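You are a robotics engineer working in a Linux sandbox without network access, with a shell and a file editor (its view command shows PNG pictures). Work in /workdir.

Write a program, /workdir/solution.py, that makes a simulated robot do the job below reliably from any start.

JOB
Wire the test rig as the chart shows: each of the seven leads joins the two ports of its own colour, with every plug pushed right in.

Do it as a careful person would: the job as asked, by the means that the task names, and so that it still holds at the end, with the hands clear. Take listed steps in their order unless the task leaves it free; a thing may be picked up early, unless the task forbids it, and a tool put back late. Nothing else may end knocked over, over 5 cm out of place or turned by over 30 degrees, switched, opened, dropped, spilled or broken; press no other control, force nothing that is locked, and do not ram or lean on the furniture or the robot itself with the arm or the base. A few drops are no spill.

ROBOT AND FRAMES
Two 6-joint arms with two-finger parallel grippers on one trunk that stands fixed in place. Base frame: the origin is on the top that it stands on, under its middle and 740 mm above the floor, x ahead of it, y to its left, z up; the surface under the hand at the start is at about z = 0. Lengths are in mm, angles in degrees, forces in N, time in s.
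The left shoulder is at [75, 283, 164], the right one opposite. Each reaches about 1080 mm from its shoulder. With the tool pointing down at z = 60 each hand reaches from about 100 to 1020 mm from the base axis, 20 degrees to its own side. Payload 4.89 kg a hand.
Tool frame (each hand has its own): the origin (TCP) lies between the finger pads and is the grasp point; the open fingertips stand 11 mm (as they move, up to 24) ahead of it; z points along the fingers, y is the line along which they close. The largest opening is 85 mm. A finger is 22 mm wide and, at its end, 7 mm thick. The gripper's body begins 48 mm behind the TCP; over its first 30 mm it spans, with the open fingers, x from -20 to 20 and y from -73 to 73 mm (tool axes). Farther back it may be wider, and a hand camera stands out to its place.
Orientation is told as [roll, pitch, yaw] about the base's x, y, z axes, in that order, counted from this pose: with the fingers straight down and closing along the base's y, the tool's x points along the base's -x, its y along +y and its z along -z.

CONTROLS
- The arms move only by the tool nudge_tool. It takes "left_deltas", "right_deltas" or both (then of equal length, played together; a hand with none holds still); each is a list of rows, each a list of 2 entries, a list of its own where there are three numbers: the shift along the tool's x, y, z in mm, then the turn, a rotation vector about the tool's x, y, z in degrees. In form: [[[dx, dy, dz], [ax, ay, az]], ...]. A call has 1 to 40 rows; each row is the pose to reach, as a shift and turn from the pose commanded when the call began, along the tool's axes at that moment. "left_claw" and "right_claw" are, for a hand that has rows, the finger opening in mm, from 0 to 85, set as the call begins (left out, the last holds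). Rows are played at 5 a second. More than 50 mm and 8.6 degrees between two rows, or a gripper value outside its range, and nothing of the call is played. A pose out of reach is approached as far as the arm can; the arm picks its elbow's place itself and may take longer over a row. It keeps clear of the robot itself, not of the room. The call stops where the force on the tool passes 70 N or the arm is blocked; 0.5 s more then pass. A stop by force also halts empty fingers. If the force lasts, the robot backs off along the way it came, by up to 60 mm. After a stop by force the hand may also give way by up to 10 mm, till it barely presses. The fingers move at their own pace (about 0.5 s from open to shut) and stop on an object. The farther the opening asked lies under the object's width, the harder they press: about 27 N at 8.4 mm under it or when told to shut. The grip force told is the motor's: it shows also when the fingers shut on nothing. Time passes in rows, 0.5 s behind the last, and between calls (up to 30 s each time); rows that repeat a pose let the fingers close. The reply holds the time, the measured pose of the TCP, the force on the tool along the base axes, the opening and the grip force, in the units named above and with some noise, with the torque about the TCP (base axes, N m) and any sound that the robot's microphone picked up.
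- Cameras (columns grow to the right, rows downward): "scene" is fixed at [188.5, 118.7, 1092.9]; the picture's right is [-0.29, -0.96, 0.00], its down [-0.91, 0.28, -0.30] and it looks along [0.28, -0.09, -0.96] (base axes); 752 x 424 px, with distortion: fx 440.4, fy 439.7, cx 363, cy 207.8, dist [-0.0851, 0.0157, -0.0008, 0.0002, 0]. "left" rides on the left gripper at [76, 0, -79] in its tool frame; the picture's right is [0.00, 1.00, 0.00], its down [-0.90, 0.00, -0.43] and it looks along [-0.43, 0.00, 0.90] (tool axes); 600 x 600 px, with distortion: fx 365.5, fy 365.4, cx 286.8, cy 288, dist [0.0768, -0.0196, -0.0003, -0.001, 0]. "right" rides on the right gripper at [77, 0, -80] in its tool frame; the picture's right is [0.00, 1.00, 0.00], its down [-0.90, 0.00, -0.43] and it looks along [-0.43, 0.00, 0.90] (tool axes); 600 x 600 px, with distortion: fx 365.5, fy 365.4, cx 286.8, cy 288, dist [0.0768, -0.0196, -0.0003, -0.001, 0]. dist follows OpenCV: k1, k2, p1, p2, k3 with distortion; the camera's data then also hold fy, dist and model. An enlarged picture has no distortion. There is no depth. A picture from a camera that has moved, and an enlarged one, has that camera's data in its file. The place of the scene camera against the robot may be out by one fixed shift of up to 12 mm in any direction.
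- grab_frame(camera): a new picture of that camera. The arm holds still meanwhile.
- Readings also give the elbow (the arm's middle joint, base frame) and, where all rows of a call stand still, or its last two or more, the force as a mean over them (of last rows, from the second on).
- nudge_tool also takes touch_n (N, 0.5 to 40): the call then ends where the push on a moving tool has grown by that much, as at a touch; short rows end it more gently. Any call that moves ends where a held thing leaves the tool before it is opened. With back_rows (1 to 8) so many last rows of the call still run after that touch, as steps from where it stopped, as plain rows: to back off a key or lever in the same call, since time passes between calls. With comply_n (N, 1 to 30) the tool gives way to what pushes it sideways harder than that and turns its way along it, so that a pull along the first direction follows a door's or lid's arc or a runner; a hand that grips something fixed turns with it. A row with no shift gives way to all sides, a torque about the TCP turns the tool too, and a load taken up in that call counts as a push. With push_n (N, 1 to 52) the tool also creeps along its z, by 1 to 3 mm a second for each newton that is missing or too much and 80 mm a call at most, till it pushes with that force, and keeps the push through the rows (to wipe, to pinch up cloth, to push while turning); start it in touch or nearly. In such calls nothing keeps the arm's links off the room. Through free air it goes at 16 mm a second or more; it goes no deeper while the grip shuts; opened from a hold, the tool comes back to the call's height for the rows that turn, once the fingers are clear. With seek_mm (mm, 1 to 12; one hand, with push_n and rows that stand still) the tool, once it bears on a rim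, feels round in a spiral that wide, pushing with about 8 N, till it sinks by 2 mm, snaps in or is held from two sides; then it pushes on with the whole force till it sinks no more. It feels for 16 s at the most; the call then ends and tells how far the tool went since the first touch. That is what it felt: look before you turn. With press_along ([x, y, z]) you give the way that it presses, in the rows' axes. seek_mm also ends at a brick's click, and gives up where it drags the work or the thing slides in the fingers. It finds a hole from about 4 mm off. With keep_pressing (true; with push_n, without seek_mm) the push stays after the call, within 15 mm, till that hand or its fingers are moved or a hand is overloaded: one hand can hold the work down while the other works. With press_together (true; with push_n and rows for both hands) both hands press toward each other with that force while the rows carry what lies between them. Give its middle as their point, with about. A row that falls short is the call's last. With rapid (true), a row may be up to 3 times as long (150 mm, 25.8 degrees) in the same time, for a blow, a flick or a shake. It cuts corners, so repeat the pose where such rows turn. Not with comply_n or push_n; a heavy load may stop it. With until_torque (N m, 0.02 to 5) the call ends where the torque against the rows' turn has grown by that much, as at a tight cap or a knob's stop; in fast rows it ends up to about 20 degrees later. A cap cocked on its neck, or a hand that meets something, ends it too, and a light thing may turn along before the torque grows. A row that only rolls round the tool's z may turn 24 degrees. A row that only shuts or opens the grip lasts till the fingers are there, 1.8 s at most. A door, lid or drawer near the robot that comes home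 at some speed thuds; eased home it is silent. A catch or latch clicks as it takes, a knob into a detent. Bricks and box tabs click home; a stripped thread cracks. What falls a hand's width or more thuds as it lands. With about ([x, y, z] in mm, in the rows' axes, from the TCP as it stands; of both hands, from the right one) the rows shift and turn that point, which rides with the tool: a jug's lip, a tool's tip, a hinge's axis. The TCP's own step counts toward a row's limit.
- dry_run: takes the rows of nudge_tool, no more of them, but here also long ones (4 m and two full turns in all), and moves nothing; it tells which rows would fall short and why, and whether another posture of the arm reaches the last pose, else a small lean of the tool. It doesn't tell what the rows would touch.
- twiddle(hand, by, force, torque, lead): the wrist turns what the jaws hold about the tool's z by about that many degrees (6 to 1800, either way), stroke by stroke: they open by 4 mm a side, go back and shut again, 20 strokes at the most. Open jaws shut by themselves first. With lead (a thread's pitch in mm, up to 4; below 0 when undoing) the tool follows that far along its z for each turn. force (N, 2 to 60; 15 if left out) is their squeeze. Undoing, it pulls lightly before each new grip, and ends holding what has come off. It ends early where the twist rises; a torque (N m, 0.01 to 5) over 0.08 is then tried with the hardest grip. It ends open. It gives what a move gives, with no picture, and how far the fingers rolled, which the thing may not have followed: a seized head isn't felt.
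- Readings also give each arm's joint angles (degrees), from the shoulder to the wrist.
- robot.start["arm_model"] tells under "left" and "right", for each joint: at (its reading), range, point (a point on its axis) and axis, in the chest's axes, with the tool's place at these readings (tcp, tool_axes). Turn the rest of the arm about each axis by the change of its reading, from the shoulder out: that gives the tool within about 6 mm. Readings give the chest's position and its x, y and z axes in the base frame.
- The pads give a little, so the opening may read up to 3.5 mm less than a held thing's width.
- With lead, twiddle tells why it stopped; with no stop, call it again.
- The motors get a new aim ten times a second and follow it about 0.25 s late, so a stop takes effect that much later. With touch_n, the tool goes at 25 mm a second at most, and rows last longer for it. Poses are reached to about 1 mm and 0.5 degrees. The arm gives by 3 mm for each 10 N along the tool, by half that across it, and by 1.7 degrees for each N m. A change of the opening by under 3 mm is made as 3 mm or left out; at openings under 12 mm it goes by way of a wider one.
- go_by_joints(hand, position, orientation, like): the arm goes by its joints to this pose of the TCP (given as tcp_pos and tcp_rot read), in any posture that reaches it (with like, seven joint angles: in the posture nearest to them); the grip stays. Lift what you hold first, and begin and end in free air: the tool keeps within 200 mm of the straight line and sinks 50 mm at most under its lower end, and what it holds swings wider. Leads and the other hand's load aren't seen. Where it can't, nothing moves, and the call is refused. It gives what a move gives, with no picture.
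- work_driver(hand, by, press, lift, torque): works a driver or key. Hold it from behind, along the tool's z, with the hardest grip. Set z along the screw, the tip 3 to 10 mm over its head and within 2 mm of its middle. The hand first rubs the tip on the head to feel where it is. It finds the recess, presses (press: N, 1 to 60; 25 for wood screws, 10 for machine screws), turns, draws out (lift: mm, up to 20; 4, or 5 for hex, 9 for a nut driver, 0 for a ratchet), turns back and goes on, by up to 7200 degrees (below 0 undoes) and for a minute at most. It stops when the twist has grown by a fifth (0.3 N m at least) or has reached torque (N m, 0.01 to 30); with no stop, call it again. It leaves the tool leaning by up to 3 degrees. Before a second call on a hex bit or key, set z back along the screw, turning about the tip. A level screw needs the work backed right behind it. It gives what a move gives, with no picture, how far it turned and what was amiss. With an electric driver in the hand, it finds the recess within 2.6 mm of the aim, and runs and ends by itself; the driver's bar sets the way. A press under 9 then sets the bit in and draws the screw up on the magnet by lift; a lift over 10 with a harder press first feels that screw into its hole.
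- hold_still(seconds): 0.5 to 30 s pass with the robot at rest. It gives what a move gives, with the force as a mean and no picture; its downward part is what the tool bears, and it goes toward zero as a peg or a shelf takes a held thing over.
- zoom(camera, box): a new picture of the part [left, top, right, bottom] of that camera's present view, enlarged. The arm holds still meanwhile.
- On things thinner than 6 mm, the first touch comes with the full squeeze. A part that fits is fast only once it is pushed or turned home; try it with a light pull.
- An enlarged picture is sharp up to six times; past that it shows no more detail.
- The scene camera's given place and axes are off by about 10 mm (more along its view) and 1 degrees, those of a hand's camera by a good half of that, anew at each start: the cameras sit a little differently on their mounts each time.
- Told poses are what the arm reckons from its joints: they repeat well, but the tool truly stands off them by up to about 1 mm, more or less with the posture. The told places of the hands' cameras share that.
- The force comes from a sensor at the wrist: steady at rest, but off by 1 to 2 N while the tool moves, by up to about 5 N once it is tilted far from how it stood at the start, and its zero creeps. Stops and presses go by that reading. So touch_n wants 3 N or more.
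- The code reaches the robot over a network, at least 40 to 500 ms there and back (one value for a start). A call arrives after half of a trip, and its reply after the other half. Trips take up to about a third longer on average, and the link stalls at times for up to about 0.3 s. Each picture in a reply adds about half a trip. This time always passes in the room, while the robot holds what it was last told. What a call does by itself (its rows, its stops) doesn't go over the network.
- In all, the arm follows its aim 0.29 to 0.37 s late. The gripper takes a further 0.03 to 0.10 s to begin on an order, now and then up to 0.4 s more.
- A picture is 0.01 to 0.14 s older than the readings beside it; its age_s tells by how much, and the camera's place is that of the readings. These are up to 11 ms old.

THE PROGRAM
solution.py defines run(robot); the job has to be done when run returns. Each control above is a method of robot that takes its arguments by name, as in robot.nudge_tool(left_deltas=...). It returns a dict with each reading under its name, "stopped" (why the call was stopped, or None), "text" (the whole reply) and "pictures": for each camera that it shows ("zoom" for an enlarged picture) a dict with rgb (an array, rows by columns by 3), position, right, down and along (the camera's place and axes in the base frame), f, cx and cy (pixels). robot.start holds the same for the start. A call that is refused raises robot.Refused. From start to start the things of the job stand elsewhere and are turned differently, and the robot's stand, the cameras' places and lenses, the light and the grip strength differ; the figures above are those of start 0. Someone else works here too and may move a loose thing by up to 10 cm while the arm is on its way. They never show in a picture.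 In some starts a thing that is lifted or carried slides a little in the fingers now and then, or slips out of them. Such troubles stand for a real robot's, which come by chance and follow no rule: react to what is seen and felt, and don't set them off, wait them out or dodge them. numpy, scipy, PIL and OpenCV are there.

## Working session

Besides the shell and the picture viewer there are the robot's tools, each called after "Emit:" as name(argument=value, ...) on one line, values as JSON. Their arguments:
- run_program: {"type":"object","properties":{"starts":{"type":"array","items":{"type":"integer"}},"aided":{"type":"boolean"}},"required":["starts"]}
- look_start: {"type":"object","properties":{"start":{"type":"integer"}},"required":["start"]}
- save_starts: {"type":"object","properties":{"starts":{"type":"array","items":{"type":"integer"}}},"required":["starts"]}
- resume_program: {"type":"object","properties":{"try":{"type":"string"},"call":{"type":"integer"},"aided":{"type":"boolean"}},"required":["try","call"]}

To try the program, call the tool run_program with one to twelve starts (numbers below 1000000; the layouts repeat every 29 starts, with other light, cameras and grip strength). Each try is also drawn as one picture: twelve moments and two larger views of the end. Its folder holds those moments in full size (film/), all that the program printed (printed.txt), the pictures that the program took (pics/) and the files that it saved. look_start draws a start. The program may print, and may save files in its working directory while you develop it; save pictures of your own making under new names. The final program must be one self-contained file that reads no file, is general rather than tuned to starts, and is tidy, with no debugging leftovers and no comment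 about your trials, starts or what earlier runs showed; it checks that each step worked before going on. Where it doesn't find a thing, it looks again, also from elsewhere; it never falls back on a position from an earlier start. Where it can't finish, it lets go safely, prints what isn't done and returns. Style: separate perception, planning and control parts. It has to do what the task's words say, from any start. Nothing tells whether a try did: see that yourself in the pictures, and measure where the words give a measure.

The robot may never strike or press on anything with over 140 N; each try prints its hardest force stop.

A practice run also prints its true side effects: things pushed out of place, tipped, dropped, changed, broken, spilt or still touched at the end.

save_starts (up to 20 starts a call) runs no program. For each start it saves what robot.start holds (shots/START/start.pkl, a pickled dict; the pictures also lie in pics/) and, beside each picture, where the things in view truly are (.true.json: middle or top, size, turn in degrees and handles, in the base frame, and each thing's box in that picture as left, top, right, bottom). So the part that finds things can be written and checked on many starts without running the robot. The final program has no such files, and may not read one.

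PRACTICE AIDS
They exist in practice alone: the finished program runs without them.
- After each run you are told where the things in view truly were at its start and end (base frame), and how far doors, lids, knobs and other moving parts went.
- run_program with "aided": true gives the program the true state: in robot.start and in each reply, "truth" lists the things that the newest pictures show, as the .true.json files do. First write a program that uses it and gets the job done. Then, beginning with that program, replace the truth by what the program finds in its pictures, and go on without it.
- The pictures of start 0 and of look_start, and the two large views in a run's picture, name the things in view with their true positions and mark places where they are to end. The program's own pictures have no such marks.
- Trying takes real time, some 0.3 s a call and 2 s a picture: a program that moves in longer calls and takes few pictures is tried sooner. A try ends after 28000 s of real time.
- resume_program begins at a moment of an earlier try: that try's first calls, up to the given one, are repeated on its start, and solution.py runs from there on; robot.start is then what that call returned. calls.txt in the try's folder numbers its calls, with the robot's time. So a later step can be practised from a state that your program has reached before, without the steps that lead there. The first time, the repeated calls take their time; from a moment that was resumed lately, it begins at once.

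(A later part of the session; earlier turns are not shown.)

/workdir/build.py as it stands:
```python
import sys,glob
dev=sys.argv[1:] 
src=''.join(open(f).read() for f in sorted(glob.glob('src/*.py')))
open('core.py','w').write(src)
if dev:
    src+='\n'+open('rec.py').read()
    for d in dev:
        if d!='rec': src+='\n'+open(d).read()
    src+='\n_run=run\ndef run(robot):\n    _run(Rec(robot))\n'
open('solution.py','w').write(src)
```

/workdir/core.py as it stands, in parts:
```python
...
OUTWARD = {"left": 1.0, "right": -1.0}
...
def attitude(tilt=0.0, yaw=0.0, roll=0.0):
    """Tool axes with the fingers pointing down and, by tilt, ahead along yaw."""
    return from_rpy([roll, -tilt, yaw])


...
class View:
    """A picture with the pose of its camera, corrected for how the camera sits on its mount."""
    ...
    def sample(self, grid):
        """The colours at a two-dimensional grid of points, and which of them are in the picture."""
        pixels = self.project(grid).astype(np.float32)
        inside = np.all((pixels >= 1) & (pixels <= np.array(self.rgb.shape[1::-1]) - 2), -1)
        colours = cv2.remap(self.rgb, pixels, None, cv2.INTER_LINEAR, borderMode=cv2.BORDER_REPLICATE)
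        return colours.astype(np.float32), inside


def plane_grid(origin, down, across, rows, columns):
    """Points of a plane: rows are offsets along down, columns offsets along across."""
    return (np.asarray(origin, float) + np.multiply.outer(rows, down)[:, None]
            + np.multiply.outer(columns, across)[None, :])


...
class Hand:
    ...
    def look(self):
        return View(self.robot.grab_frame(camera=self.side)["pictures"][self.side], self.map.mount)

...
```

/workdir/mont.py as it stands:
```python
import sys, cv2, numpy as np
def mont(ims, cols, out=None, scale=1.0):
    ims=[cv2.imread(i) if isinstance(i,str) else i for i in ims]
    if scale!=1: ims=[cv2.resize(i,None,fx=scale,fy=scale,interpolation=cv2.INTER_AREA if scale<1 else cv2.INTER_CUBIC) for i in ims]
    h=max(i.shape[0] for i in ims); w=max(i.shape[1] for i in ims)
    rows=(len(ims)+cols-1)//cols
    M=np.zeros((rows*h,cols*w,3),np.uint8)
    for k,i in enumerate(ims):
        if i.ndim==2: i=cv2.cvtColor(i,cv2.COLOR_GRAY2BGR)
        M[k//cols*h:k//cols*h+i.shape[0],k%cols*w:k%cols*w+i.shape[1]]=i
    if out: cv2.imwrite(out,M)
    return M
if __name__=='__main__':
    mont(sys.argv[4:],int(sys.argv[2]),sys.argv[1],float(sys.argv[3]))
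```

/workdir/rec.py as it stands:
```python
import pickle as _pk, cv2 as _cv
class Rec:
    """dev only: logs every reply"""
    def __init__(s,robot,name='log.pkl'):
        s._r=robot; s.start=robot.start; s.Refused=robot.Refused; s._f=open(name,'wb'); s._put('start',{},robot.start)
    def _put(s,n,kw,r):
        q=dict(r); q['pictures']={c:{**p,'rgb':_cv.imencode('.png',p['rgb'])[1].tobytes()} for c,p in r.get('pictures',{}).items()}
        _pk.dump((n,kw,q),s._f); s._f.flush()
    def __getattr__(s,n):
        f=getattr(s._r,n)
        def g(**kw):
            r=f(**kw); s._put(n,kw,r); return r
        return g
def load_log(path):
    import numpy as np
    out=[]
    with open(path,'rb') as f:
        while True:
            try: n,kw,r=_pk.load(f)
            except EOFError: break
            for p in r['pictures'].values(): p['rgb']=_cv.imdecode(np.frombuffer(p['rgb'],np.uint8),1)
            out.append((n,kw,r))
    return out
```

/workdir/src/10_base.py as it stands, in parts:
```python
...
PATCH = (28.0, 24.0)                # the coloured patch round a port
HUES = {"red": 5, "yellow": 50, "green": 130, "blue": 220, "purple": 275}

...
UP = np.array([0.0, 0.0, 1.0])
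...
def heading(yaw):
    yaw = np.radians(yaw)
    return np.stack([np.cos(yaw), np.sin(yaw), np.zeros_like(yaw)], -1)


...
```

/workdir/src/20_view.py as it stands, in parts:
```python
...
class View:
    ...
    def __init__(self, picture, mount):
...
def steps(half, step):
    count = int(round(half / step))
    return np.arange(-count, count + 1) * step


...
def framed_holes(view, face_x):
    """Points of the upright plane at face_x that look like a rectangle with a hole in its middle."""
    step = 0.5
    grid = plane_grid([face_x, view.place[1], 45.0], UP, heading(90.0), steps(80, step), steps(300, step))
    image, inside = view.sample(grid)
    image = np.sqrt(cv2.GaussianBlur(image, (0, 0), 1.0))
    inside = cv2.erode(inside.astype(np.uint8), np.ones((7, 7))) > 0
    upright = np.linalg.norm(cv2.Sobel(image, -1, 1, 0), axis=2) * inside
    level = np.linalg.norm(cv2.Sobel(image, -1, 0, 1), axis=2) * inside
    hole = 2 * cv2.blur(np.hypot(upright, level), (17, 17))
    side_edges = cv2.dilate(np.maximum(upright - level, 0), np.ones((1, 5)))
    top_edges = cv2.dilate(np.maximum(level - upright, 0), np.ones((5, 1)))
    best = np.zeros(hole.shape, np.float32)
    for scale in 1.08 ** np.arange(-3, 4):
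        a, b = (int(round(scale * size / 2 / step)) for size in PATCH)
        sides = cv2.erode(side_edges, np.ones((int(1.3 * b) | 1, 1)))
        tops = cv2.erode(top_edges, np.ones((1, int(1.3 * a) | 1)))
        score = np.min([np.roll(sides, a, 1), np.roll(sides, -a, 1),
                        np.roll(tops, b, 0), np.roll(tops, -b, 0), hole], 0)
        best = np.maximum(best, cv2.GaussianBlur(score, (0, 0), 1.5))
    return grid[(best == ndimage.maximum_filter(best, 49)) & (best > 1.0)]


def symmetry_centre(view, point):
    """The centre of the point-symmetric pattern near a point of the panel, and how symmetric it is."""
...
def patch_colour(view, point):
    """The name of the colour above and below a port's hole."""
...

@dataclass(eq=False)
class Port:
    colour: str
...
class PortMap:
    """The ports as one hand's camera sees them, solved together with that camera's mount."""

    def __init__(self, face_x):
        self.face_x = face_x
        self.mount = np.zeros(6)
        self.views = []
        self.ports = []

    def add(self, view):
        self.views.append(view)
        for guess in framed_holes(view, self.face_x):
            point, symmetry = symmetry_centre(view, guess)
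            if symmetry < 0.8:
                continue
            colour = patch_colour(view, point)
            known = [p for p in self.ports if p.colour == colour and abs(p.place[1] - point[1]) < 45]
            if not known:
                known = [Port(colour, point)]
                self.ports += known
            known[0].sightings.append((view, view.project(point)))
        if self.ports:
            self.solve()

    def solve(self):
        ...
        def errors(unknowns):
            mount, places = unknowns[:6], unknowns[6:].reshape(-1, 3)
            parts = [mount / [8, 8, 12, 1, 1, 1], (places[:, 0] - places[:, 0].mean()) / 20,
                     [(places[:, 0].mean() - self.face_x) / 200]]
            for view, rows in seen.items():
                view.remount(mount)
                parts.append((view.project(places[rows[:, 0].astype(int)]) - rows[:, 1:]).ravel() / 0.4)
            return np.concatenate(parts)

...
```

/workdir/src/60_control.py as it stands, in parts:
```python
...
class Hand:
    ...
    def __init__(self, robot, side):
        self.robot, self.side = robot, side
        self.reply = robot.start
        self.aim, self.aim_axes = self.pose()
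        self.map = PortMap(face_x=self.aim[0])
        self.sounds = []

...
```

View /workdir/v/a.png

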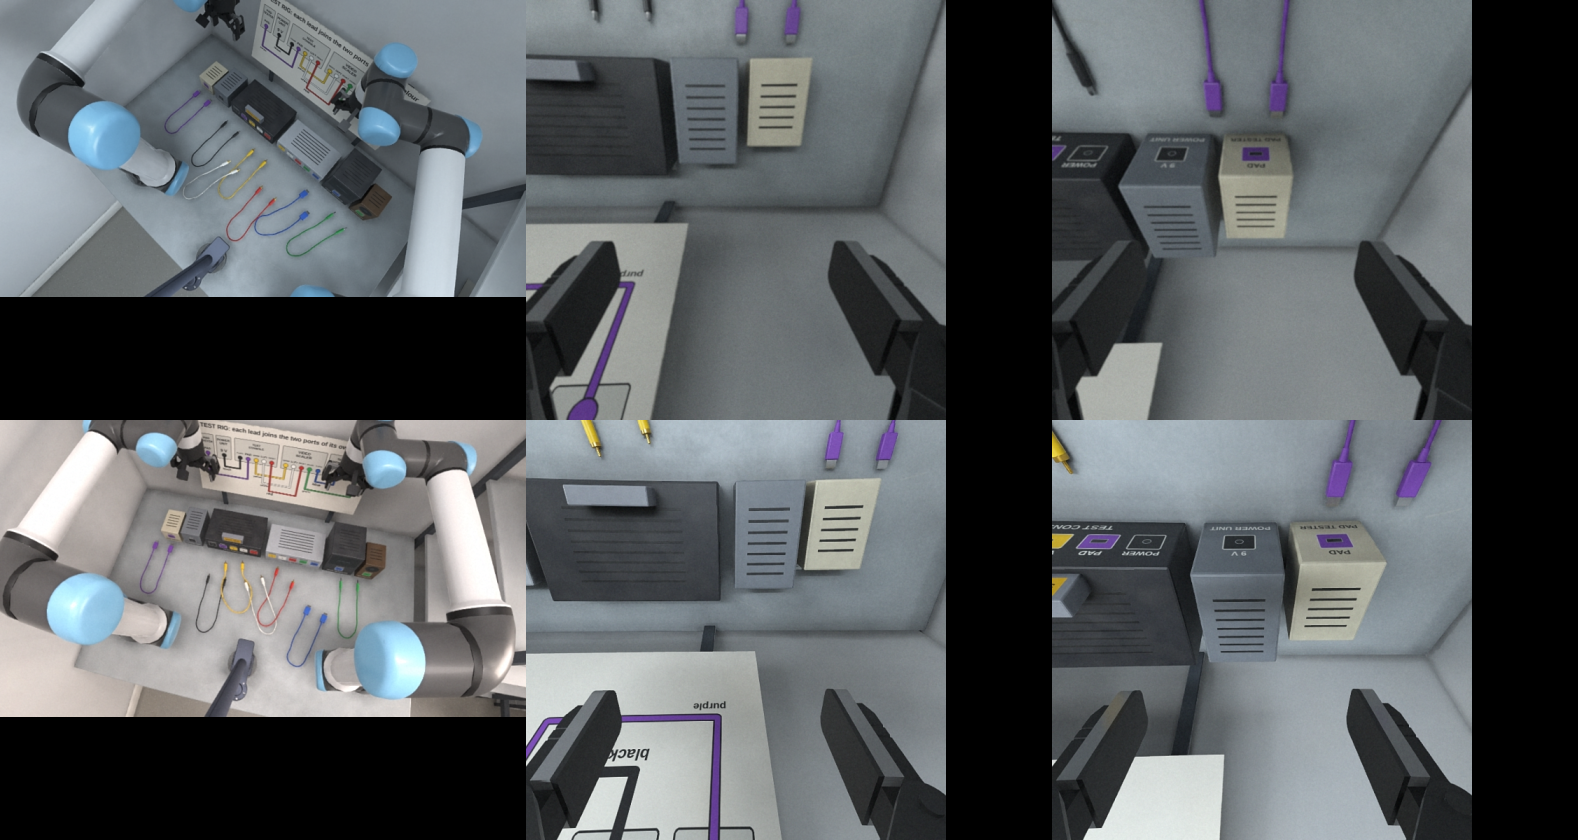

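```bash
cd /workdir && cat > t1.py <<'E'
import pickle, numpy as np, cv2
from core import *
from mont import mont
ims=[]
for s in range(29):
    d=pickle.load(open(f'shots/{s}/start.pkl','rb'))
    v=View(d['pictures']['scene'],np.zeros(6))
    g=plane_grid([700,650,0],[-1,0,0],[0,-1,0],np.arange(0,620,2.5),np.arange(0,1300,2.5))
    im,ins=v.sample(g); im=np.ascontiguousarray(im[...,::-1].astype(np.uint8))
    for x in (400,450,500,550): 
        r=int((700-x)/2.5); cv2.line(im,(0,r),(520,r),(0,0,255) if x==500 else (0,200,255),1)
    cv2.line(im,(260,0),(260,250),(0,255,0),1)
    cv2.putText(im,str(s),(3,20),0,0.7,(255,0,0),2)
    ims.append(im)
mont(ims[:15],3,'v/a.png'); mont(ims[15:],3,'v/b.png')
E
python3 t1.py
```

```text
(no output)
```

View /workdir/v/a.png

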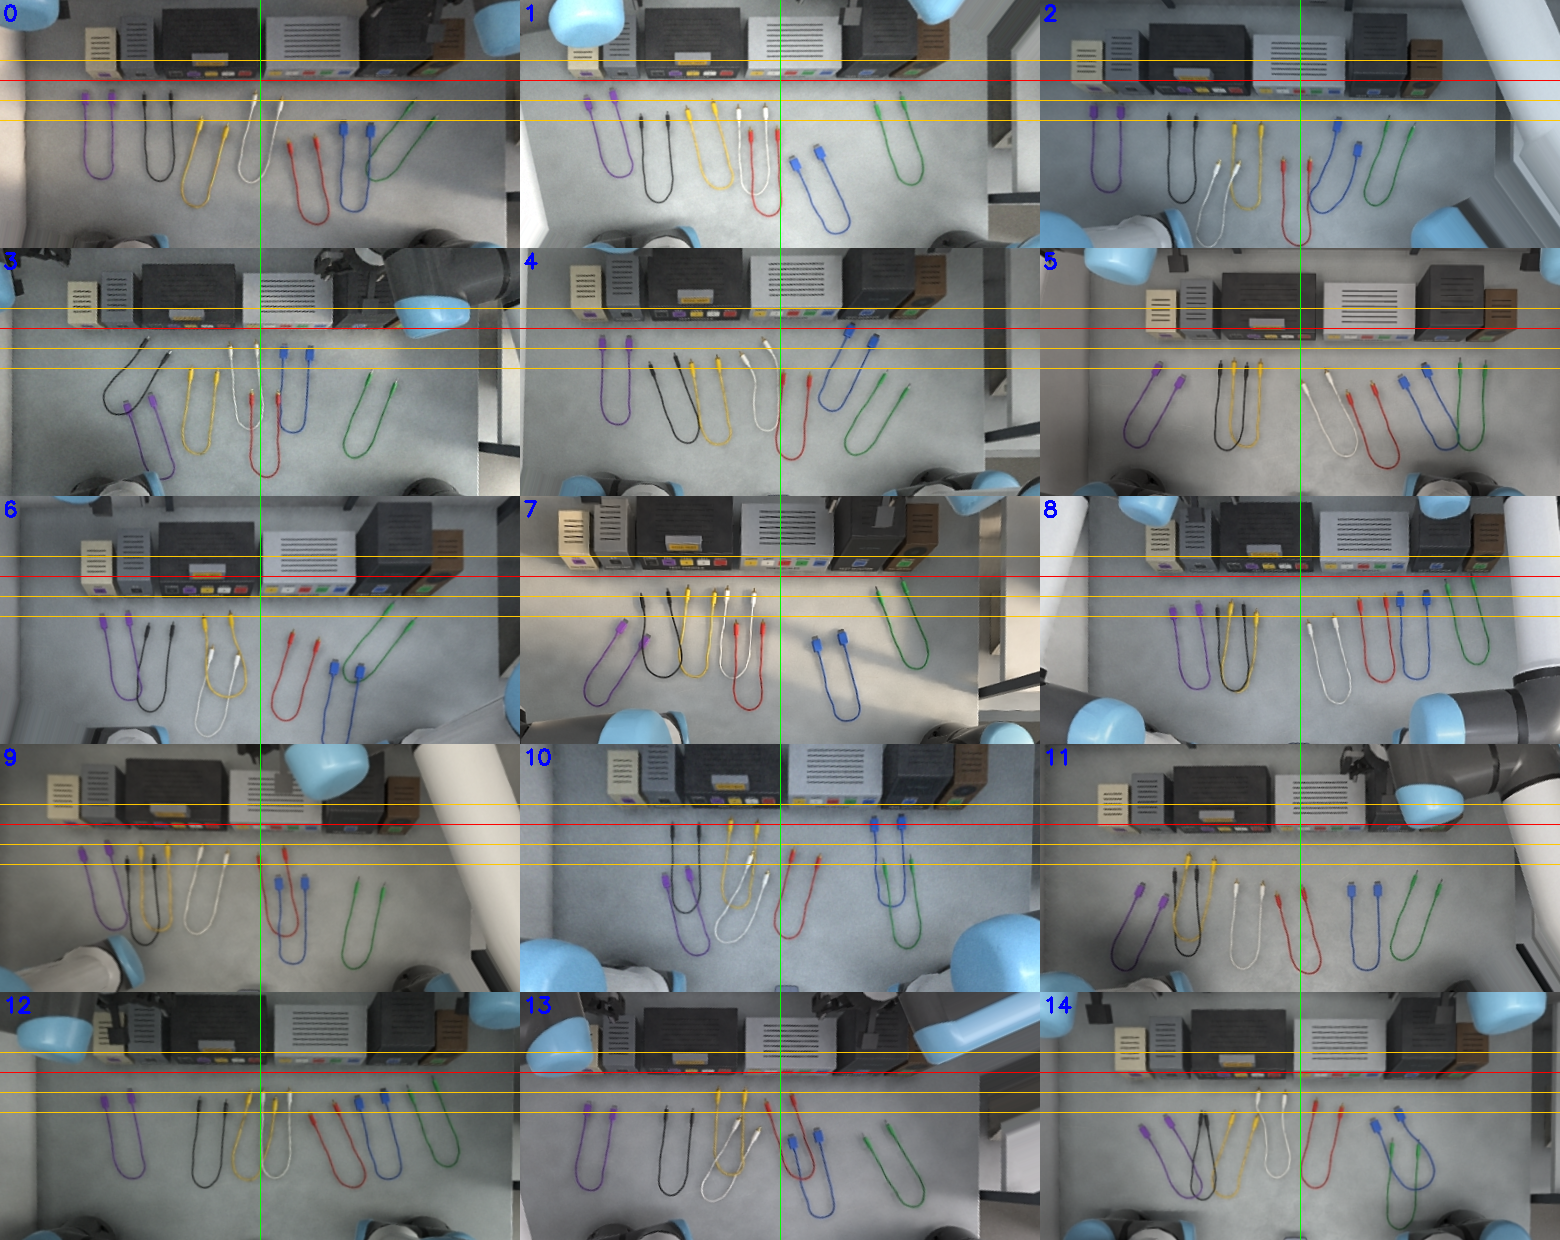

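View /workdir/v/b.png

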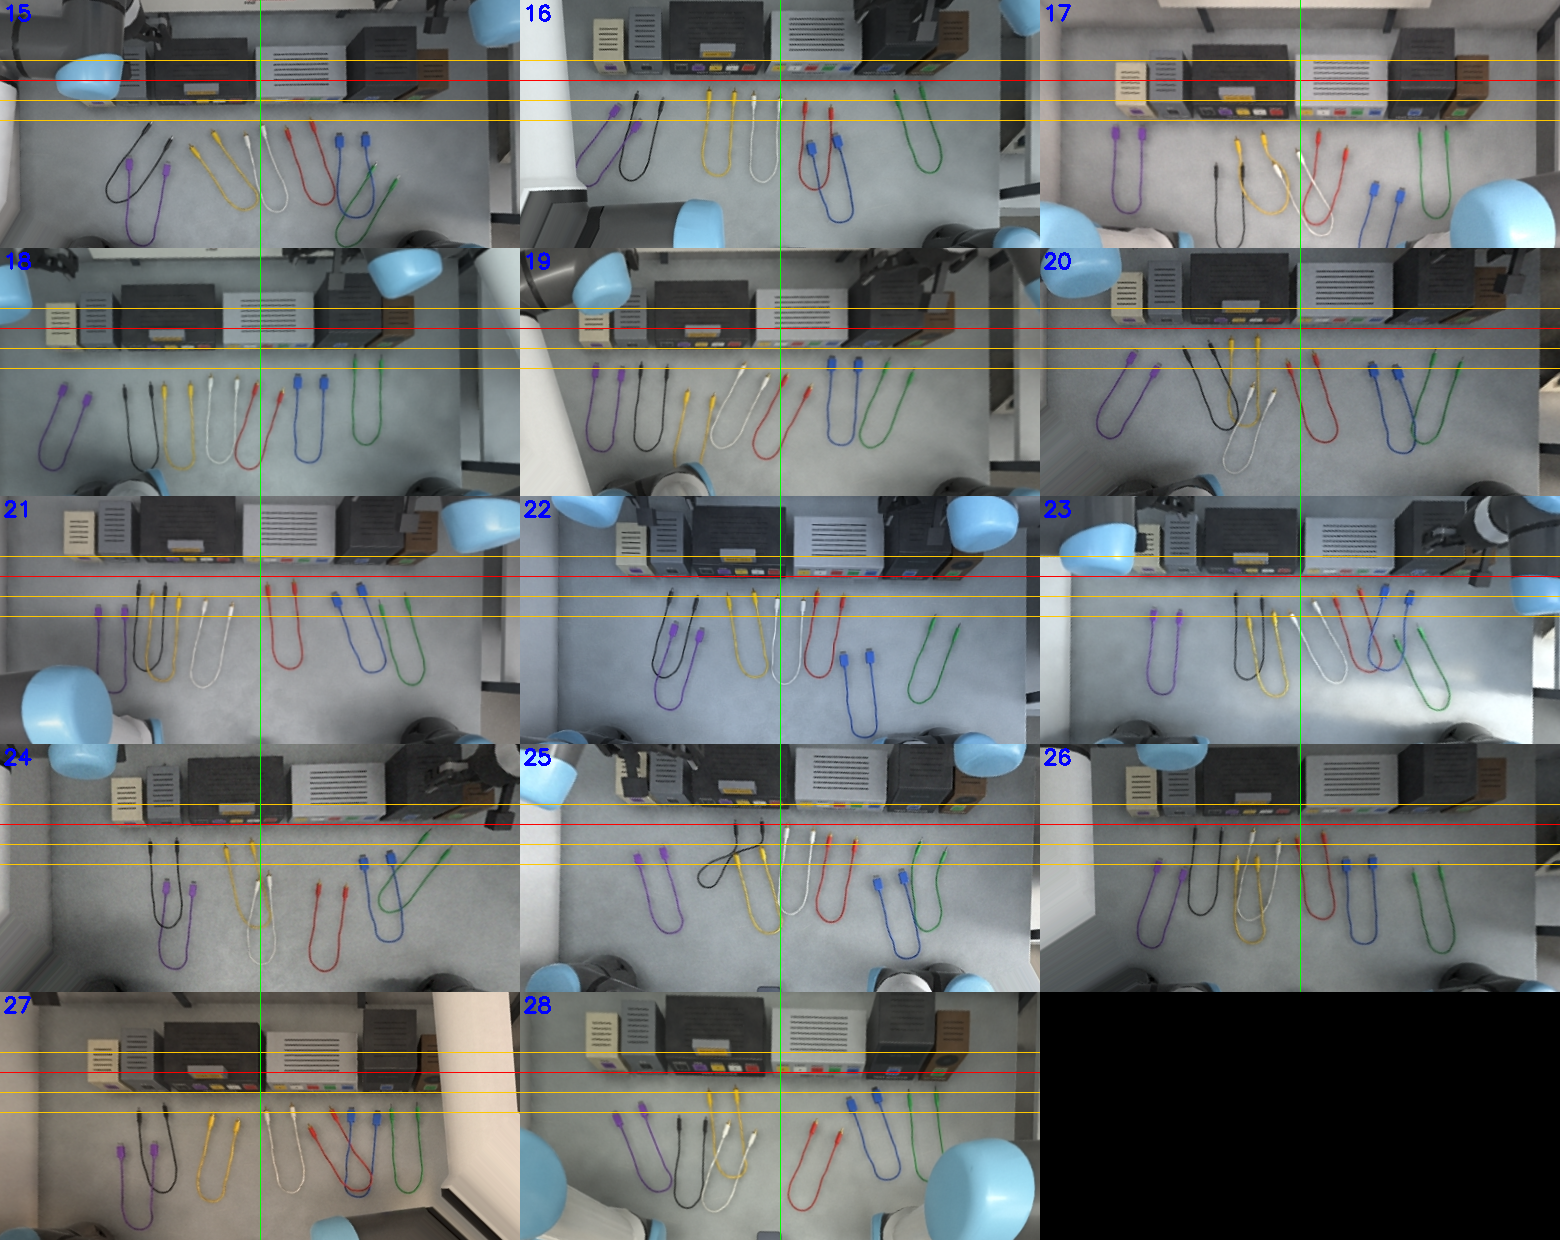

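```bash
cd /workdir && python3 - <<'E'
import re
p='src/10_base.py'; s=open(p).read()
s=s.replace('''HUES = {''','''PORT_HEIGHT = 42.0                  # roughly; it only guides the search
HUES = {''')
open(p,'w').write(s)
p='src/20_view.py'; s=open(p).read()
s=s.replace('''plane_grid([face_x, view.place[1], 45.0], UP, heading(90.0), steps(80, step), steps(300, step))''','''plane_grid([face_x, view.place[1], PORT_HEIGHT], UP, heading(90.0), steps(40, step), steps(300, step))''')
s=s.replace('''@dataclass(eq=False)
class Port:''','''def ports_in(view, face_x):
    """The colours and centres of the ports that a picture shows, if the rig's face is at face_x."""
    centres = [symmetry_centre(view, guess) for guess in framed_holes(view, face_x)]
    return [(patch_colour(view, point), point) for point, symmetry in centres if symmetry > 0.8]


@dataclass(eq=False)
class Port:''')
s=s.replace('''    def __init__(self, face_x):
        self.face_x = face_x
''','''    def __init__(self):
        self.face_x = None
''')
s=s.replace('''        for guess in framed_holes(view, self.face_x):
            point, symmetry = symmetry_centre(view, guess)
            if symmetry < 0.8:
                continue
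            colour = patch_colour(view, point)
''','''        faces = [self.face_x] if self.ports else view.place[0] + 100.0 * 1.12 ** np.arange(13)
        for colour, point in max((ports_in(view, face_x) for face_x in faces), key=len):
''')
s=s.replace("[(places[:, 0].mean() - self.face_x) / 200]]","[(places[:, 2].mean() - PORT_HEIGHT) / 10]]")
open(p,'w').write(s)
p='src/60_control.py'; s=open(p).read()
s=s.replace("PortMap(face_x=self.aim[0])","PortMap()")
open(p,'w').write(s)
E
python3 build.py rec && cat > t2.py <<'E'
import numpy as np, time
from core import *
from rec import load_log
np.set_printoptions(precision=1,suppress=True,linewidth=200)
for s in (2,17,7,23):
    L=load_log(f'runs/010_start{s}/log.pkl')
    for side in ('left','right'):
        m=PortMap(); k=0
        for n,kw,r in L:
            if n=='grab_frame' and kw['camera']==side:
                t=time.time(); m.add(View(r['pictures'][side],m.mount)); k+=1
                print(s,side,k,m.face_x,[(p.colour,round(p.place[1]),len(p.sightings)) for p in m.ports],'%.1fs'%(time.time()-t))
                if k==3: break
E
python3 t2.py
```

```text
2 left 1 446.4550982116741 [('purple', 484, 1), ('black', 396, 1), ('black', 312, 1)] 1.3s
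2 left 2 446.1246922840089 [('purple', 484, 2), ('black', 396, 2), ('black', 312, 2), ('yellow', 227, 1), ('purple', 270, 1), ('white', 187, 1)] 0.3s
2 left 3 445.9826531055064 [('purple', 483, 2), ('black', 395, 3), ('black', 311, 3), ('yellow', 227, 2), ('purple', 269, 2), ('white', 187, 2), ('red', 147, 1), ('yellow', 75, 1)] 0.3s
2 right 1 461.1399024414545 [('white', 34, 1), ('blue', -180, 1), ('blue', -88, 1), ('green', -46, 1), ('red', -5, 1), ('yellow', 74, 1), ('green', -283, 1)] 1.6s
2 right 2 464.10588583877137 [('white', 37, 2), ('blue', -181, 1), ('blue', -87, 2), ('green', -44, 2), ('red', -3, 2), ('yellow', 77, 2), ('green', -286, 1), ('red', 148, 1), ('white', 188, 1)] 0.5s
2 right 3 464.24463517111934 [('white', 36, 3), ('blue', -182, 1), ('blue', -88, 2), ('green', -45, 3), ('red', -4, 3), ('yellow', 76, 3), ('green', -288, 1), ('red', 148, 2), ('white', 188, 2), ('yellow', 227, 1), ('purple', 269, 1), ('black', 310, 1)] 0.5s
17 left 1 412.0132474160819 [('purple', 386, 1), ('black', 208, 1), ('black', 295, 1), ('purple', 165, 1)] 1.1s
17 left 2 412.1441856601008 [('purple', 385, 1), ('black', 212, 2), ('black', 296, 2), ('purple', 170, 2), ('white', 85, 1), ('yellow', 126, 1), ('red', 43, 1)] 0.3s
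17 left 3 408.4357020428331 [('purple', 386, 1), ('black', 213, 3), ('black', 297, 2), ('purple', 171, 3), ('white', 89, 2), ('yellow', 129, 2), ('red', 49, 2), ('red', -107, 1), ('white', -66, 1), ('yellow', -25, 1)] 0.4s
17 right 1 412.5655968614082 [('green', -394, 1), ('blue', -284, 1), ('blue', -187, 1), ('green', -143, 1), ('red', -102, 1)] 1.2s
17 right 2 412.9461891449188 [('green', -394, 1), ('blue', -284, 1), ('blue', -189, 2), ('green', -146, 2), ('red', -105, 2), ('yellow', -23, 1), ('red', 49, 1), ('white', -64, 1)] 0.4s
17 right 3 411.813251526084 [('green', -393, 1), ('blue', -284, 1), ('blue', -189, 2), ('green', -146, 3), ('red', -105, 3), ('yellow', -25, 2), ('red', 47, 2), ('white', -65, 2), ('white', 88, 1), ('yellow', 129, 1), ('purple', 171, 1)] 0.5s
7 left 1 509.2800016541358 [('white', 192, 1), ('yellow', 232, 1), ('purple', 273, 1), ('black', 314, 1), ('black', 397, 1), ('purple', 482, 1)] 1.4s
7 left 2 512.7798713214885 [('white', 189, 2), ('yellow', 229, 2), ('purple', 271, 2), ('black', 313, 2), ('black', 397, 2), ('purple', 484, 2), ('yellow', 77, 1), ('red', 149, 1)] 0.4s
7 left 3 514.3958397314365 [('white', 189, 3), ('yellow', 229, 3), ('purple', 271, 3), ('black', 313, 3), ('black', 397, 2), ('purple', 484, 2), ('yellow', 77, 2), ('red', 149, 2), ('green', -44, 1), ('red', -3, 1), ('white', 37, 1)] 0.5s
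7 right 1 513.7226544100985 [('blue', -185, 1), ('blue', -87, 1), ('green', -43, 1), ('red', 0, 1), ('white', 41, 1), ('yellow', 82, 1), ('green', -295, 1)] 1.6s
7 right 2 508.31988715438234 [('blue', -183, 2), ('blue', -89, 2), ('green', -45, 2), ('red', -4, 2), ('white', 36, 2), ('yellow', 76, 2), ('green', -292, 1), ('white', 189, 1), ('red', 149, 1)] 0.4s
7 right 3 509.4402567399591 [('blue', -181, 3), ('blue', -86, 3), ('green', -43, 3), ('red', -2, 3), ('white', 38, 2), ('yellow', 78, 2), ('green', -288, 2), ('white', 191, 1), ('red', 150, 1)] 0.2s
23 left 1 513.8895763202624 [('purple', 383, 1), ('black', 292, 1), ('purple', 160, 1), ('black', 204, 1)] 0.8s
23 left 2 504.4903727711182 [('purple', 382, 2), ('black', 295, 2), ('purple', 168, 2), ('black', 210, 2), ('yellow', 124, 1), ('white', 83, 1), ('red', 43, 1)] 0.2s
23 left 3 504.1132481589693 [('purple', 383, 2), ('black', 295, 3), ('purple', 169, 3), ('black', 211, 3), ('yellow', 127, 2), ('white', 87, 2), ('red', 47, 2), ('red', -108, 1), ('white', -67, 1), ('yellow', -27, 1)] 0.3s
23 right 1 512.8350965788953 [('green', -153, 1), ('red', -113, 1), ('blue', -195, 1), ('white', -73, 1), ('green', -394, 1), ('blue', -288, 1)] 1.0s
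23 right 2 515.9241795709219 [('green', -149, 2), ('red', -108, 2), ('blue', -192, 2), ('white', -67, 2), ('green', -394, 2), ('blue', -287, 2), ('red', 42, 1), ('yellow', -29, 1)] 0.3s
23 right 3 510.6065512621493 [('green', -147, 3), ('red', -106, 3), ('blue', -190, 3), ('white', -66, 2), ('green', -392, 3), ('blue', -285, 3), ('red', 45, 1), ('yellow', -26, 1)] 0.2s
```

```bash
cd /workdir && grep -l -i "forearm\|blocked" runs/*/* 2>/dev/null | head; python3 - <<'E'
import glob
from rec import load_log
for f in sorted(glob.glob('runs/00*/log.pkl')):
    L=load_log(f)
    for i,(n,kw,r) in enumerate(L):
        if r.get('stopped') and 'touch' not in r['stopped'][:40]:
            print(f,i,n,r['stopped'][:300]); print({k:v for k,v in r.items() if k.startswith('right')})
import pickle
d=pickle.load(open('shots/0/start.pkl','rb')); print(d['arm_model'])
E
```

```text
runs/009_start0/printed.txt
runs/006_start0/log.pkl 19 nudge_tool stopped in row 9 (left hand): the force on the tool changed by as much as was asked; the commanded pose now lies on the row's line, as far along as the tool got
{'right_tcp_pos': [380.3, -299.7, 199.1], 'right_tcp_rot': [-0.2, 0.0, 0.0], 'right_contact_force': [0.7, 0.3, 0.2], 'right_moment': [-0.05, 0.09, 0.0], 'right_gripper_width': 85.2, 'right_finger_force': 0.1, 'right_joint angles': [-2.3, -22.0, 0.0, 129.3, 107.4, 90.2, -2.3], 'right_elbow': [-99.2, -407.1, 558.0]}
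runs/006_start0/log.pkl 23 nudge_tool stopped in row 8 (left hand): the force on the tool changed by as much as was asked; the commanded pose now lies on the row's line, as far along as the tool got
{'right_tcp_pos': [380.3, -299.7, 199.1], 'right_tcp_rot': [-0.2, 0.0, 0.0], 'right_contact_force': [0.5, 0.0, 0.3], 'right_moment': [-0.01, 0.06, 0.0], 'right_gripper_width': 85.2, 'right_finger_force': 0.1, 'right_joint angles': [-2.3, -22.0, 0.0, 129.3, 107.4, 90.2, -2.3], 'right_elbow': [-99.2, -407.1, 558.0]}
runs/006_start0/log.pkl 27 nudge_tool stopped in row 8 (left hand): the force on the tool changed by as much as was asked; the commanded pose now lies on the row's line, as far along as the tool got
{'right_tcp_pos': [380.3, -299.7, 199.1], 'right_tcp_rot': [-0.2, 0.0, 0.0], 'right_contact_force': [0.6, 0.2, 0.3], 'right_moment': [-0.04, 0.08, 0.0], 'right_gripper_width': 85.2, 'right_finger_force': 0.1, 'right_joint angles': [-2.3, -22.0, 0.0, 129.3, 107.3, 90.2, -2.3], 'right_elbow': [-99.2, -407.1, 558.0]}
runs/006_start0/log.pkl 31 nudge_tool stopped in row 9 (left hand): the force on the tool changed by as much as was asked; the commanded pose now lies on the row's line, as far along as the tool got
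{'right_tcp_pos': [380.3, -299.7, 199.1], 'right_tcp_rot': [-0.2, 0.0, 0.0], 'right_contact_force': [0.4, 0.1, 0.2], 'right_moment': [-0.03, 0.06, 0.01], 'right_gripper_width': 85.2, 'right_finger_force': 0.1, 'right_joint angles': [-2.3, -22.0, 0.0, 129.3, 107.4, 90.2, -2.3], 'right_elbow': [-99.2, -407.1, 558.0]}
runs/006_start0/log.pkl 35 nudge_tool stopped in row 7 (left hand): the force on the tool changed by as much as was asked; the commanded pose now lies on the row's line, as far along as the tool got
{'right_tcp_pos': [380.3, -299.7, 199.1], 'right_tcp_rot': [-0.2, 0.0, 0.0], 'right_contact_force': [0.6, 0.2, 0.3], 'right_moment': [-0.04, 0.07, -0.01], 'right_gripper_width': 85.2, 'right_finger_force': 0.0, 'right_joint angles': [-2.3, -22.0, 0.0, 129.3, 107.3, 90.2, -2.3], 'right_elbow': [-99.2, -407.1, 558.0]}
runs/006_start0/log.pkl 51 nudge_tool stopped in row 5 (left hand): the force on the tool changed by as much as was asked; the commanded pose now lies on the row's line, as far along as the tool got
{'right_tcp_pos': [380.4, -299.8, 199.3], 'right_tcp_rot': [-0.2, 0.0, 0.0], 'right_contact_force': [0.5, 0.3, 0.3], 'right_moment': [-0.04, 0.08, -0.01], 'right_gripper_width': 85.2, 'right_finger_force': 0.1, 'right_joint angles': [-2.3, -22.0, 0.0, 129.3, 107.4, 90.2, -2.3], 'right_elbow': [-99.2, -407.1, 558.0]}
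runs/007_start0/log.pkl 0 start stopped in row 5 (left hand): the force on the tool changed by as much as was asked; the commanded pose now lies on the row's line, as far along as the tool got
{'right_tcp_pos': [380.1, -299.9, 199.3], 'right_tcp_rot': [-0.2, 0.0, 0.0], 'right_contact_force': [0.5, 0.3, 0.3], 'right_moment': [-0.04, 0.08, -0.01], 'right_gripper_width': 85.2, 'right_finger_force': 0.0, 'right_joint angles': [-2.3, -22.0, 0.0, 129.3, 107.4, 90.2, -2.3], 'right_elbow': [-99.0, -407.0, 558.2]}
{'left': {'at': [-6.03, -1.41, 0.0, 86.62, 85.18, 90.03, -6.07], 'range': [[-170.0, 170.0], [-95.0, 112.0], [0.0, 0.0], [2.0, 164.0], [-66.0, 273.0], [-170.0, 170.0], [-175.0, 175.0]], 'point': [[60.0, 420.0, 0.0], [74.5, 282.8, 0.0], [74.5, 282.8, 0.0], [50.3, 411.9, 424.9], [438.8, 453.0, 457.6], [452.2, 326.7, 457.6], [551.5, 337.2, 357.5]], 'axis': [[0.0, 0.0, -1.0], [-0.1051, 0.9945, 0.0], [0.0, 0.0, 0.0], [-0.1051, 0.9945, 0.0], [0.1051, -0.9945, 0.0], [0.9945, 0.1051, -0.0007], [0.0007, -0.0005, 1.0]], 'slides': [False, False, False, False, False, False, False], 'tcp': [551.4, 337.3, 215.5], 'tool_axes': [[-1.0, 0.0007, 0.0007], [0.0007, 1.0, 0.0005], [-0.0007, 0.0005, -1.0]]}, 'right': {'at': [10.74, 1.04, 0.0, 88.85, 89.88, 89.99, 10.73], 'range': [[-170.0, 170.0], [-95.0, 112.0], [0.0, 0.0], [2.0, 164.0], [-66.0, 273.0], [-170.0, 170.0], [-175.0, 175.0]], 'point': [[60.0, -420.0, 0.0], [34.3, -284.4, 0.0], [34.3, -284.4, 0.0], [66.3, -411.7, 425.0], [451.4, -338.7, 425.7], [427.7, -213.9, 425.7], [526.0, -195.2, 325.7]], 'axis': [[0.0, 0.0, 1.0], [-0.1863, 0.9825, 0.0], [0.0, 0.0, 0.0], [-0.1863, 0.9825, 0.0], [0.1863, -0.9825, 0.0], [-0.9825, -0.1863, 0.0002], [-0.0002, 0.0001, -1.0]], 'slides': [False, False, False, False, False, False, False], 'tcp': [525.9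, -195.2, 183.7], 'tool_axes': [[-1.0, -0.0001, 0.0002], [-0.0001, 1.0, 0.0001], [-0.0002, 0.0001, -1.0]]}}
```

View /workdir/start0/pics/000_scene.png

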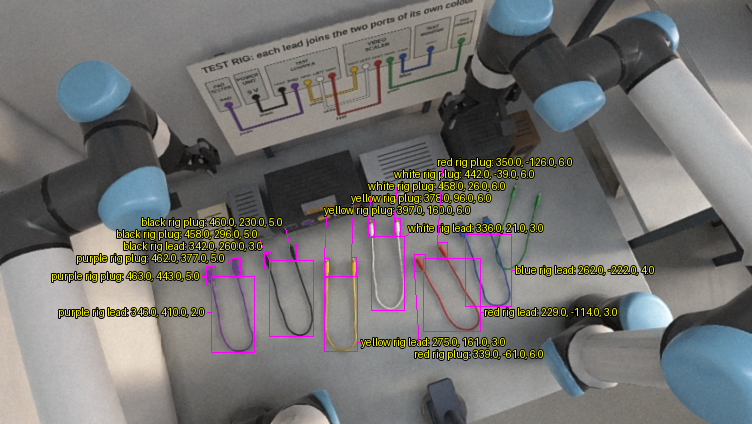

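```bash
cd /workdir && grep -i "forearm\|blocked" runs/009_start0/printed.txt | cut -c1-700; ls runs/009_start0; cat runs/009_start0/calls.txt | cut -c1-250 | head -12; python3 mont.py v/a.png 2 1.0 shots/3/pics/*scene.png shots/17/pics/*scene.png shots/5/pics/*scene.png shots/24/pics/*scene.png
```

```text
58.9 right [404.1, -487.5, 244.7] [0.3, -0.4, 0.6] F [0.4, -0.6, 0.0] M [0.08, 0.06, 0.01] w 20.1 0.1 stopped in row 6 (right hand): the arm was blocked (forearm on something outside); the commanded pose is now the measured one [] 1.6s
61.4 right [397.2, -486.0, 249.2] [0.3, -0.4, 0.6] F [0.1, -0.4, 0.1] M [0.04, 0.01, 0.0] w 20.1 0.1 stopped in row 3 (right hand): the arm was blocked (forearm on something outside); the commanded pose is now the measured one [] 1.2s
63.9 right [389.5, -485.2, 254.0] [0.3, -0.4, 0.8] F [0.3, -0.6, -0.3] M [0.07, 0.06, 0.01] w 20.1 0.2 stopped in row 3 (right hand): the arm was blocked (forearm on something outside); the commanded pose is now the measured one [] 1.2s
calls.txt
film
film.png
pics
printed.txt
solution.py
1 2.4 s nudge_tool
2 2.6 s dry_run
3 2.8 s dry_run
4 3.0 s dry_run
5 3.2 s dry_run
6 3.5 s dry_run
7 3.7 s dry_run
8 3.9 s dry_run
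9 4.1 s dry_run
10 4.3 s dry_run
11 4.6 s dry_run
12 4.8 s dry_run
```

View /workdir/v/a.png

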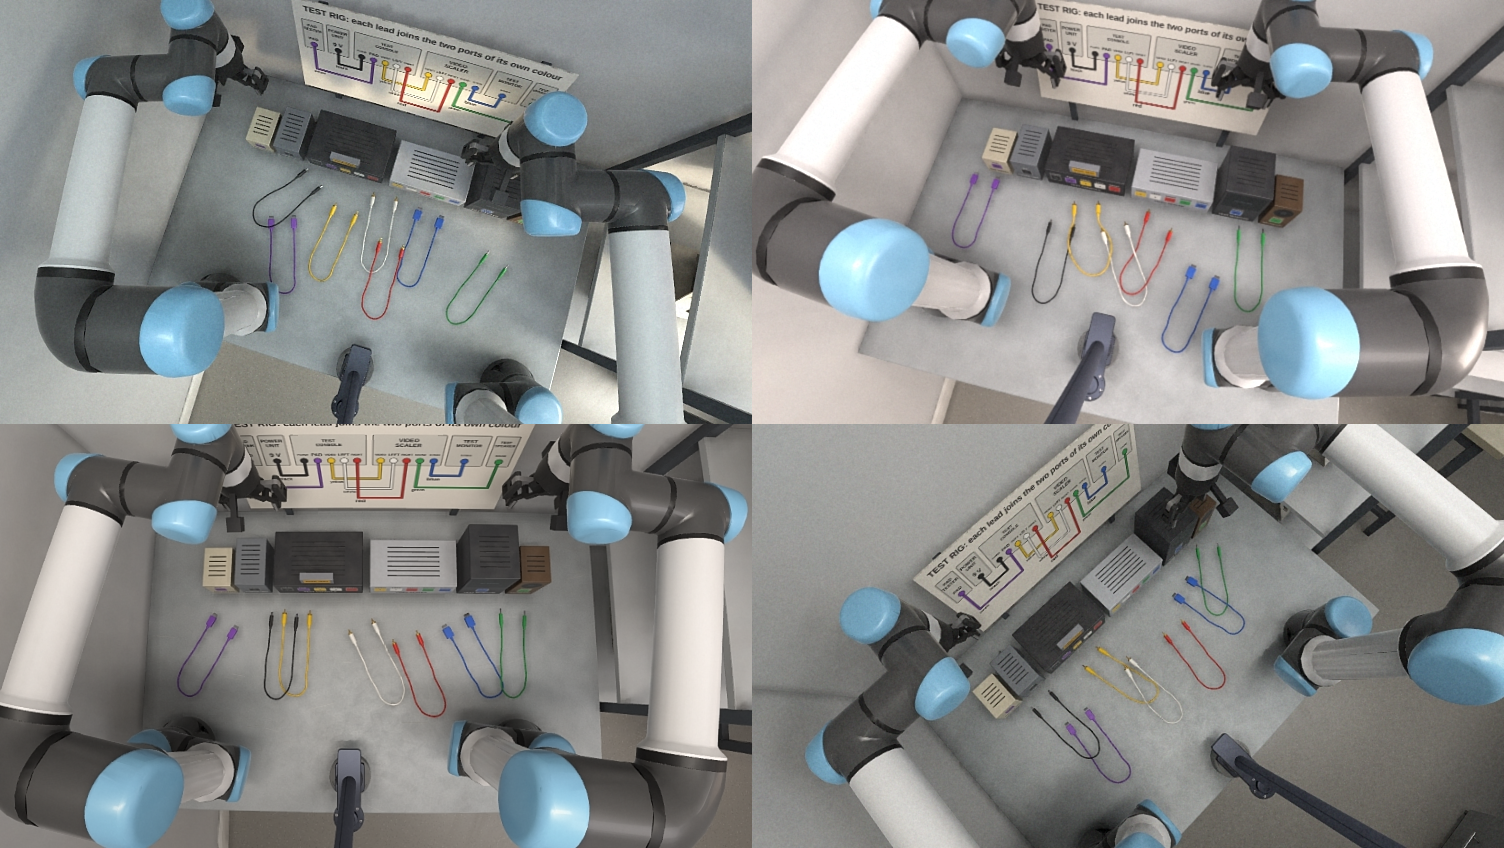

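```bash
cd /workdir && cat > t1.py <<'E'
import pickle, numpy as np, cv2
from core import *
from mont import mont
ims=[]
for s in (3,17,5,24,7,2):
    d=pickle.load(open(f'shots/{s}/start.pkl','rb'))
    v=View(d['pictures']['scene'],np.zeros(6))
    for z in (0,-740):
        g=plane_grid([500,1000,z],[-1,0,0],[0,-1,0],np.arange(0,900,4),np.arange(0,2000,4) if z==0 else np.arange(0,1000,4))
        im,ins=v.sample(g); im=np.ascontiguousarray(im[...,::-1].astype(np.uint8))*ins[...,None].astype(np.uint8)
        for y in range(-900,1000,100):
            c=int((1000-y)/4); cv2.line(im,(c,0),(c,12),(0,0,255),1); cv2.putText(im,str(y//100),(c-6,24),0,0.35,(0,0,255),1)
            cv2.line(im,(c,215),(c,225),(0,0,255),1)
        if z==0: a=im
        else: ims.append(np.hstack([a,im])); cv2.putText(ims[-1],str(s),(3,50),0,0.7,(255,0,0),2)
mont(ims,2,'v/a.png')
E
python3 t1.py
```

```text
(no output)
```

View /workdir/v/a.png

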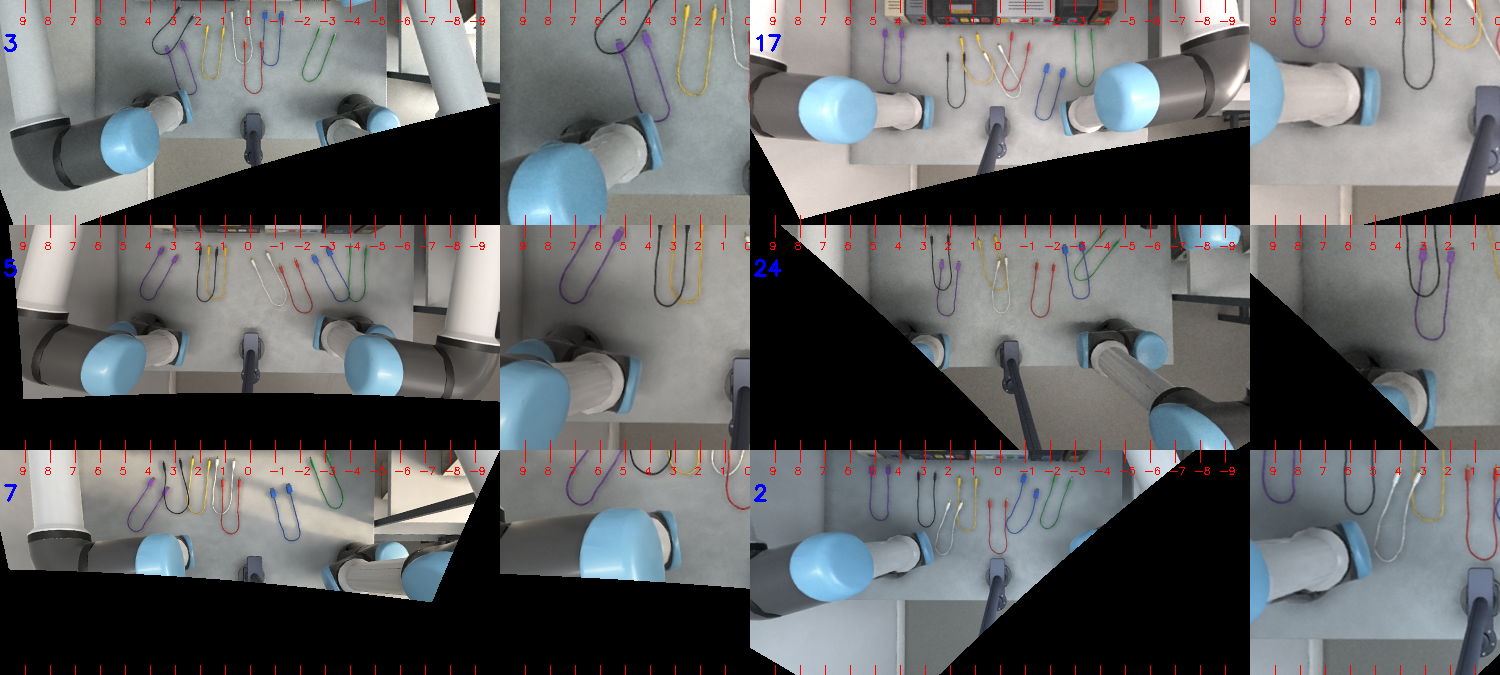

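```bash
cd /workdir && cat > t1.py <<'E'
import pickle, numpy as np, cv2, json, glob
from core import *
from rec import load_log
from mont import mont
def joints(side,place,axes):
    o=OUTWARD[side]; base=np.array([60,420*o,164.])
    p5=place-242*axes[:,2]; rel=p5-base
    yaw=np.degrees(np.arctan2(rel[1],rel[0])+o*np.arcsin(134/np.hypot(*rel[:2])))
    rad,out=heading(yaw),o*heading(yaw+90)
    ax=np.cross(axes[:,2],heading(yaw+90)); ax/=np.linalg.norm(ax)
    w=p5-100*ax+127*out
    r,h=(w-base)@rad,w[2]-base[2]; d=np.hypot(r,h)
    a=np.arctan2(h,r)+np.arccos(np.clip((425**2+d*d-392**2)/(2*425*d),-1,1))
    e=base+425*(np.cos(a)*rad+np.sin(a)*UP)-7*out
    return e,w,yaw
np.set_printoptions(precision=0,suppress=True,linewidth=200)
print(joints('right',np.array([380.3,-299.7,199.1]),attitude()),[-99.2,-407.1,558.0])
for p in ([404.1,-487.5,244.7],[397.2,-486,249.2],[389.5,-485.2,254]): print(joints('right',np.array(p),attitude()))
for s in range(29):
    d=pickle.load(open(f'shots/{s}/start.pkl','rb'))
    T=json.load(open(glob.glob(f'shots/{s}/pics/*scene.true.json')[0]))
    if s==0: print(str(T)[:500])
    print(s,d['arm_model']['left']['point'][0],d['arm_model']['right']['point'][0],d['chest position'],end=' ') if s<4 else 0
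ims=[]
for s in (7,23):
    L=load_log(f'runs/010_start{s}/log.pkl'); cal=pickle.load(open(f'runs/010_start{s}/cal.pkl','rb'))
    G=[(kw['camera'],r) for n,kw,r in L if n=='grab_frame'][-4:]
    rig=(max(p[1] for c,p in cal['left'][1])+min(p[1] for c,p in cal['right'][1]))/2; print('rig',rig)
    for side,r in (G[0],G[3]):
        v=View(r['pictures'][side],cal[side][0]); o=OUTWARD[side]
        g=plane_grid([600,rig+o*500+200,0],[-1,0,0],[0,-1,0],np.arange(0,380,1),np.arange(0,400,1))
        im,ins=v.sample(g); im=np.ascontiguousarray(im[...,::-1].astype(np.uint8))*ins[...,None].astype(np.uint8)
        for y in range(300,701,50):
            c=int(200+o*(500-y)); cv2.line(im,(c,0),(c,12),(0,0,255),1); cv2.putText(im,str(y),(c-10,24),0,0.35,(0,0,255),1)
        ims.append(im)
mont(ims,4,'v/a.png')
E
python3 t1.py
```

```text
(array([ -99., -406.,  558.]), array([ 275., -422.,  441.]), np.float64(-2.471461272947582)) [-99.2, -407.1, 558.0]
(array([ -71., -325.,  557.]), array([ 251., -538.,  487.]), np.float64(-33.56465943436791))
(array([ -78., -319.,  553.]), array([ 243., -535.,  491.]), np.float64(-34.028361833278986))
(array([ -84., -312.,  549.]), array([ 235., -533.,  496.]), np.float64(-34.70487160013407))
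{'time_s': 0.0, 'things': [{'name': 'purple rig lead', 'centre': [346.0, 410.0, 2.0], 'corners': [[274.0, 431.0, 2.0], [269.0, 387.0, 2.0], [441.0, 377.0, 5.0], [442.0, 443.0, 5.0]], 'top_z': 5.0, 'box': [211, 276, 254, 352]}, {'name': 'purple rig plug', 'centre': [463.0, 443.0, 5.0], 'size': [16.0, 9.0, 46.0], 'yaw': -90.0, 'tilt': 90, 'foot_top_z': [0.0, 9.0], 'box': [206, 266, 215, 285]}, {'name': 'purple rig plug', 'centre': [462.0, 377.0, 5.0], 'size': [16.0, 9.0, 46.0], 'yaw': -90.0, 'tilt
0 [60.0, 420.0, 0.0] [60.0, -420.0, 0.0] [-0.2, -0.1, 163.9] 1 [60.0, 420.0, 0.0] [60.0, -420.0, 0.0] [-0.0, 0.2, 164.2] 2 [60.0, 420.0, 0.0] [60.0, -420.0, 0.0] [-0.1, 0.2, 164.0] 3 [60.0, 420.0, 0.0] [60.0, -420.0, 0.0] [0.0, -0.0, 164.0] rig 97.99353924609483
rig -1.150954988443317
```

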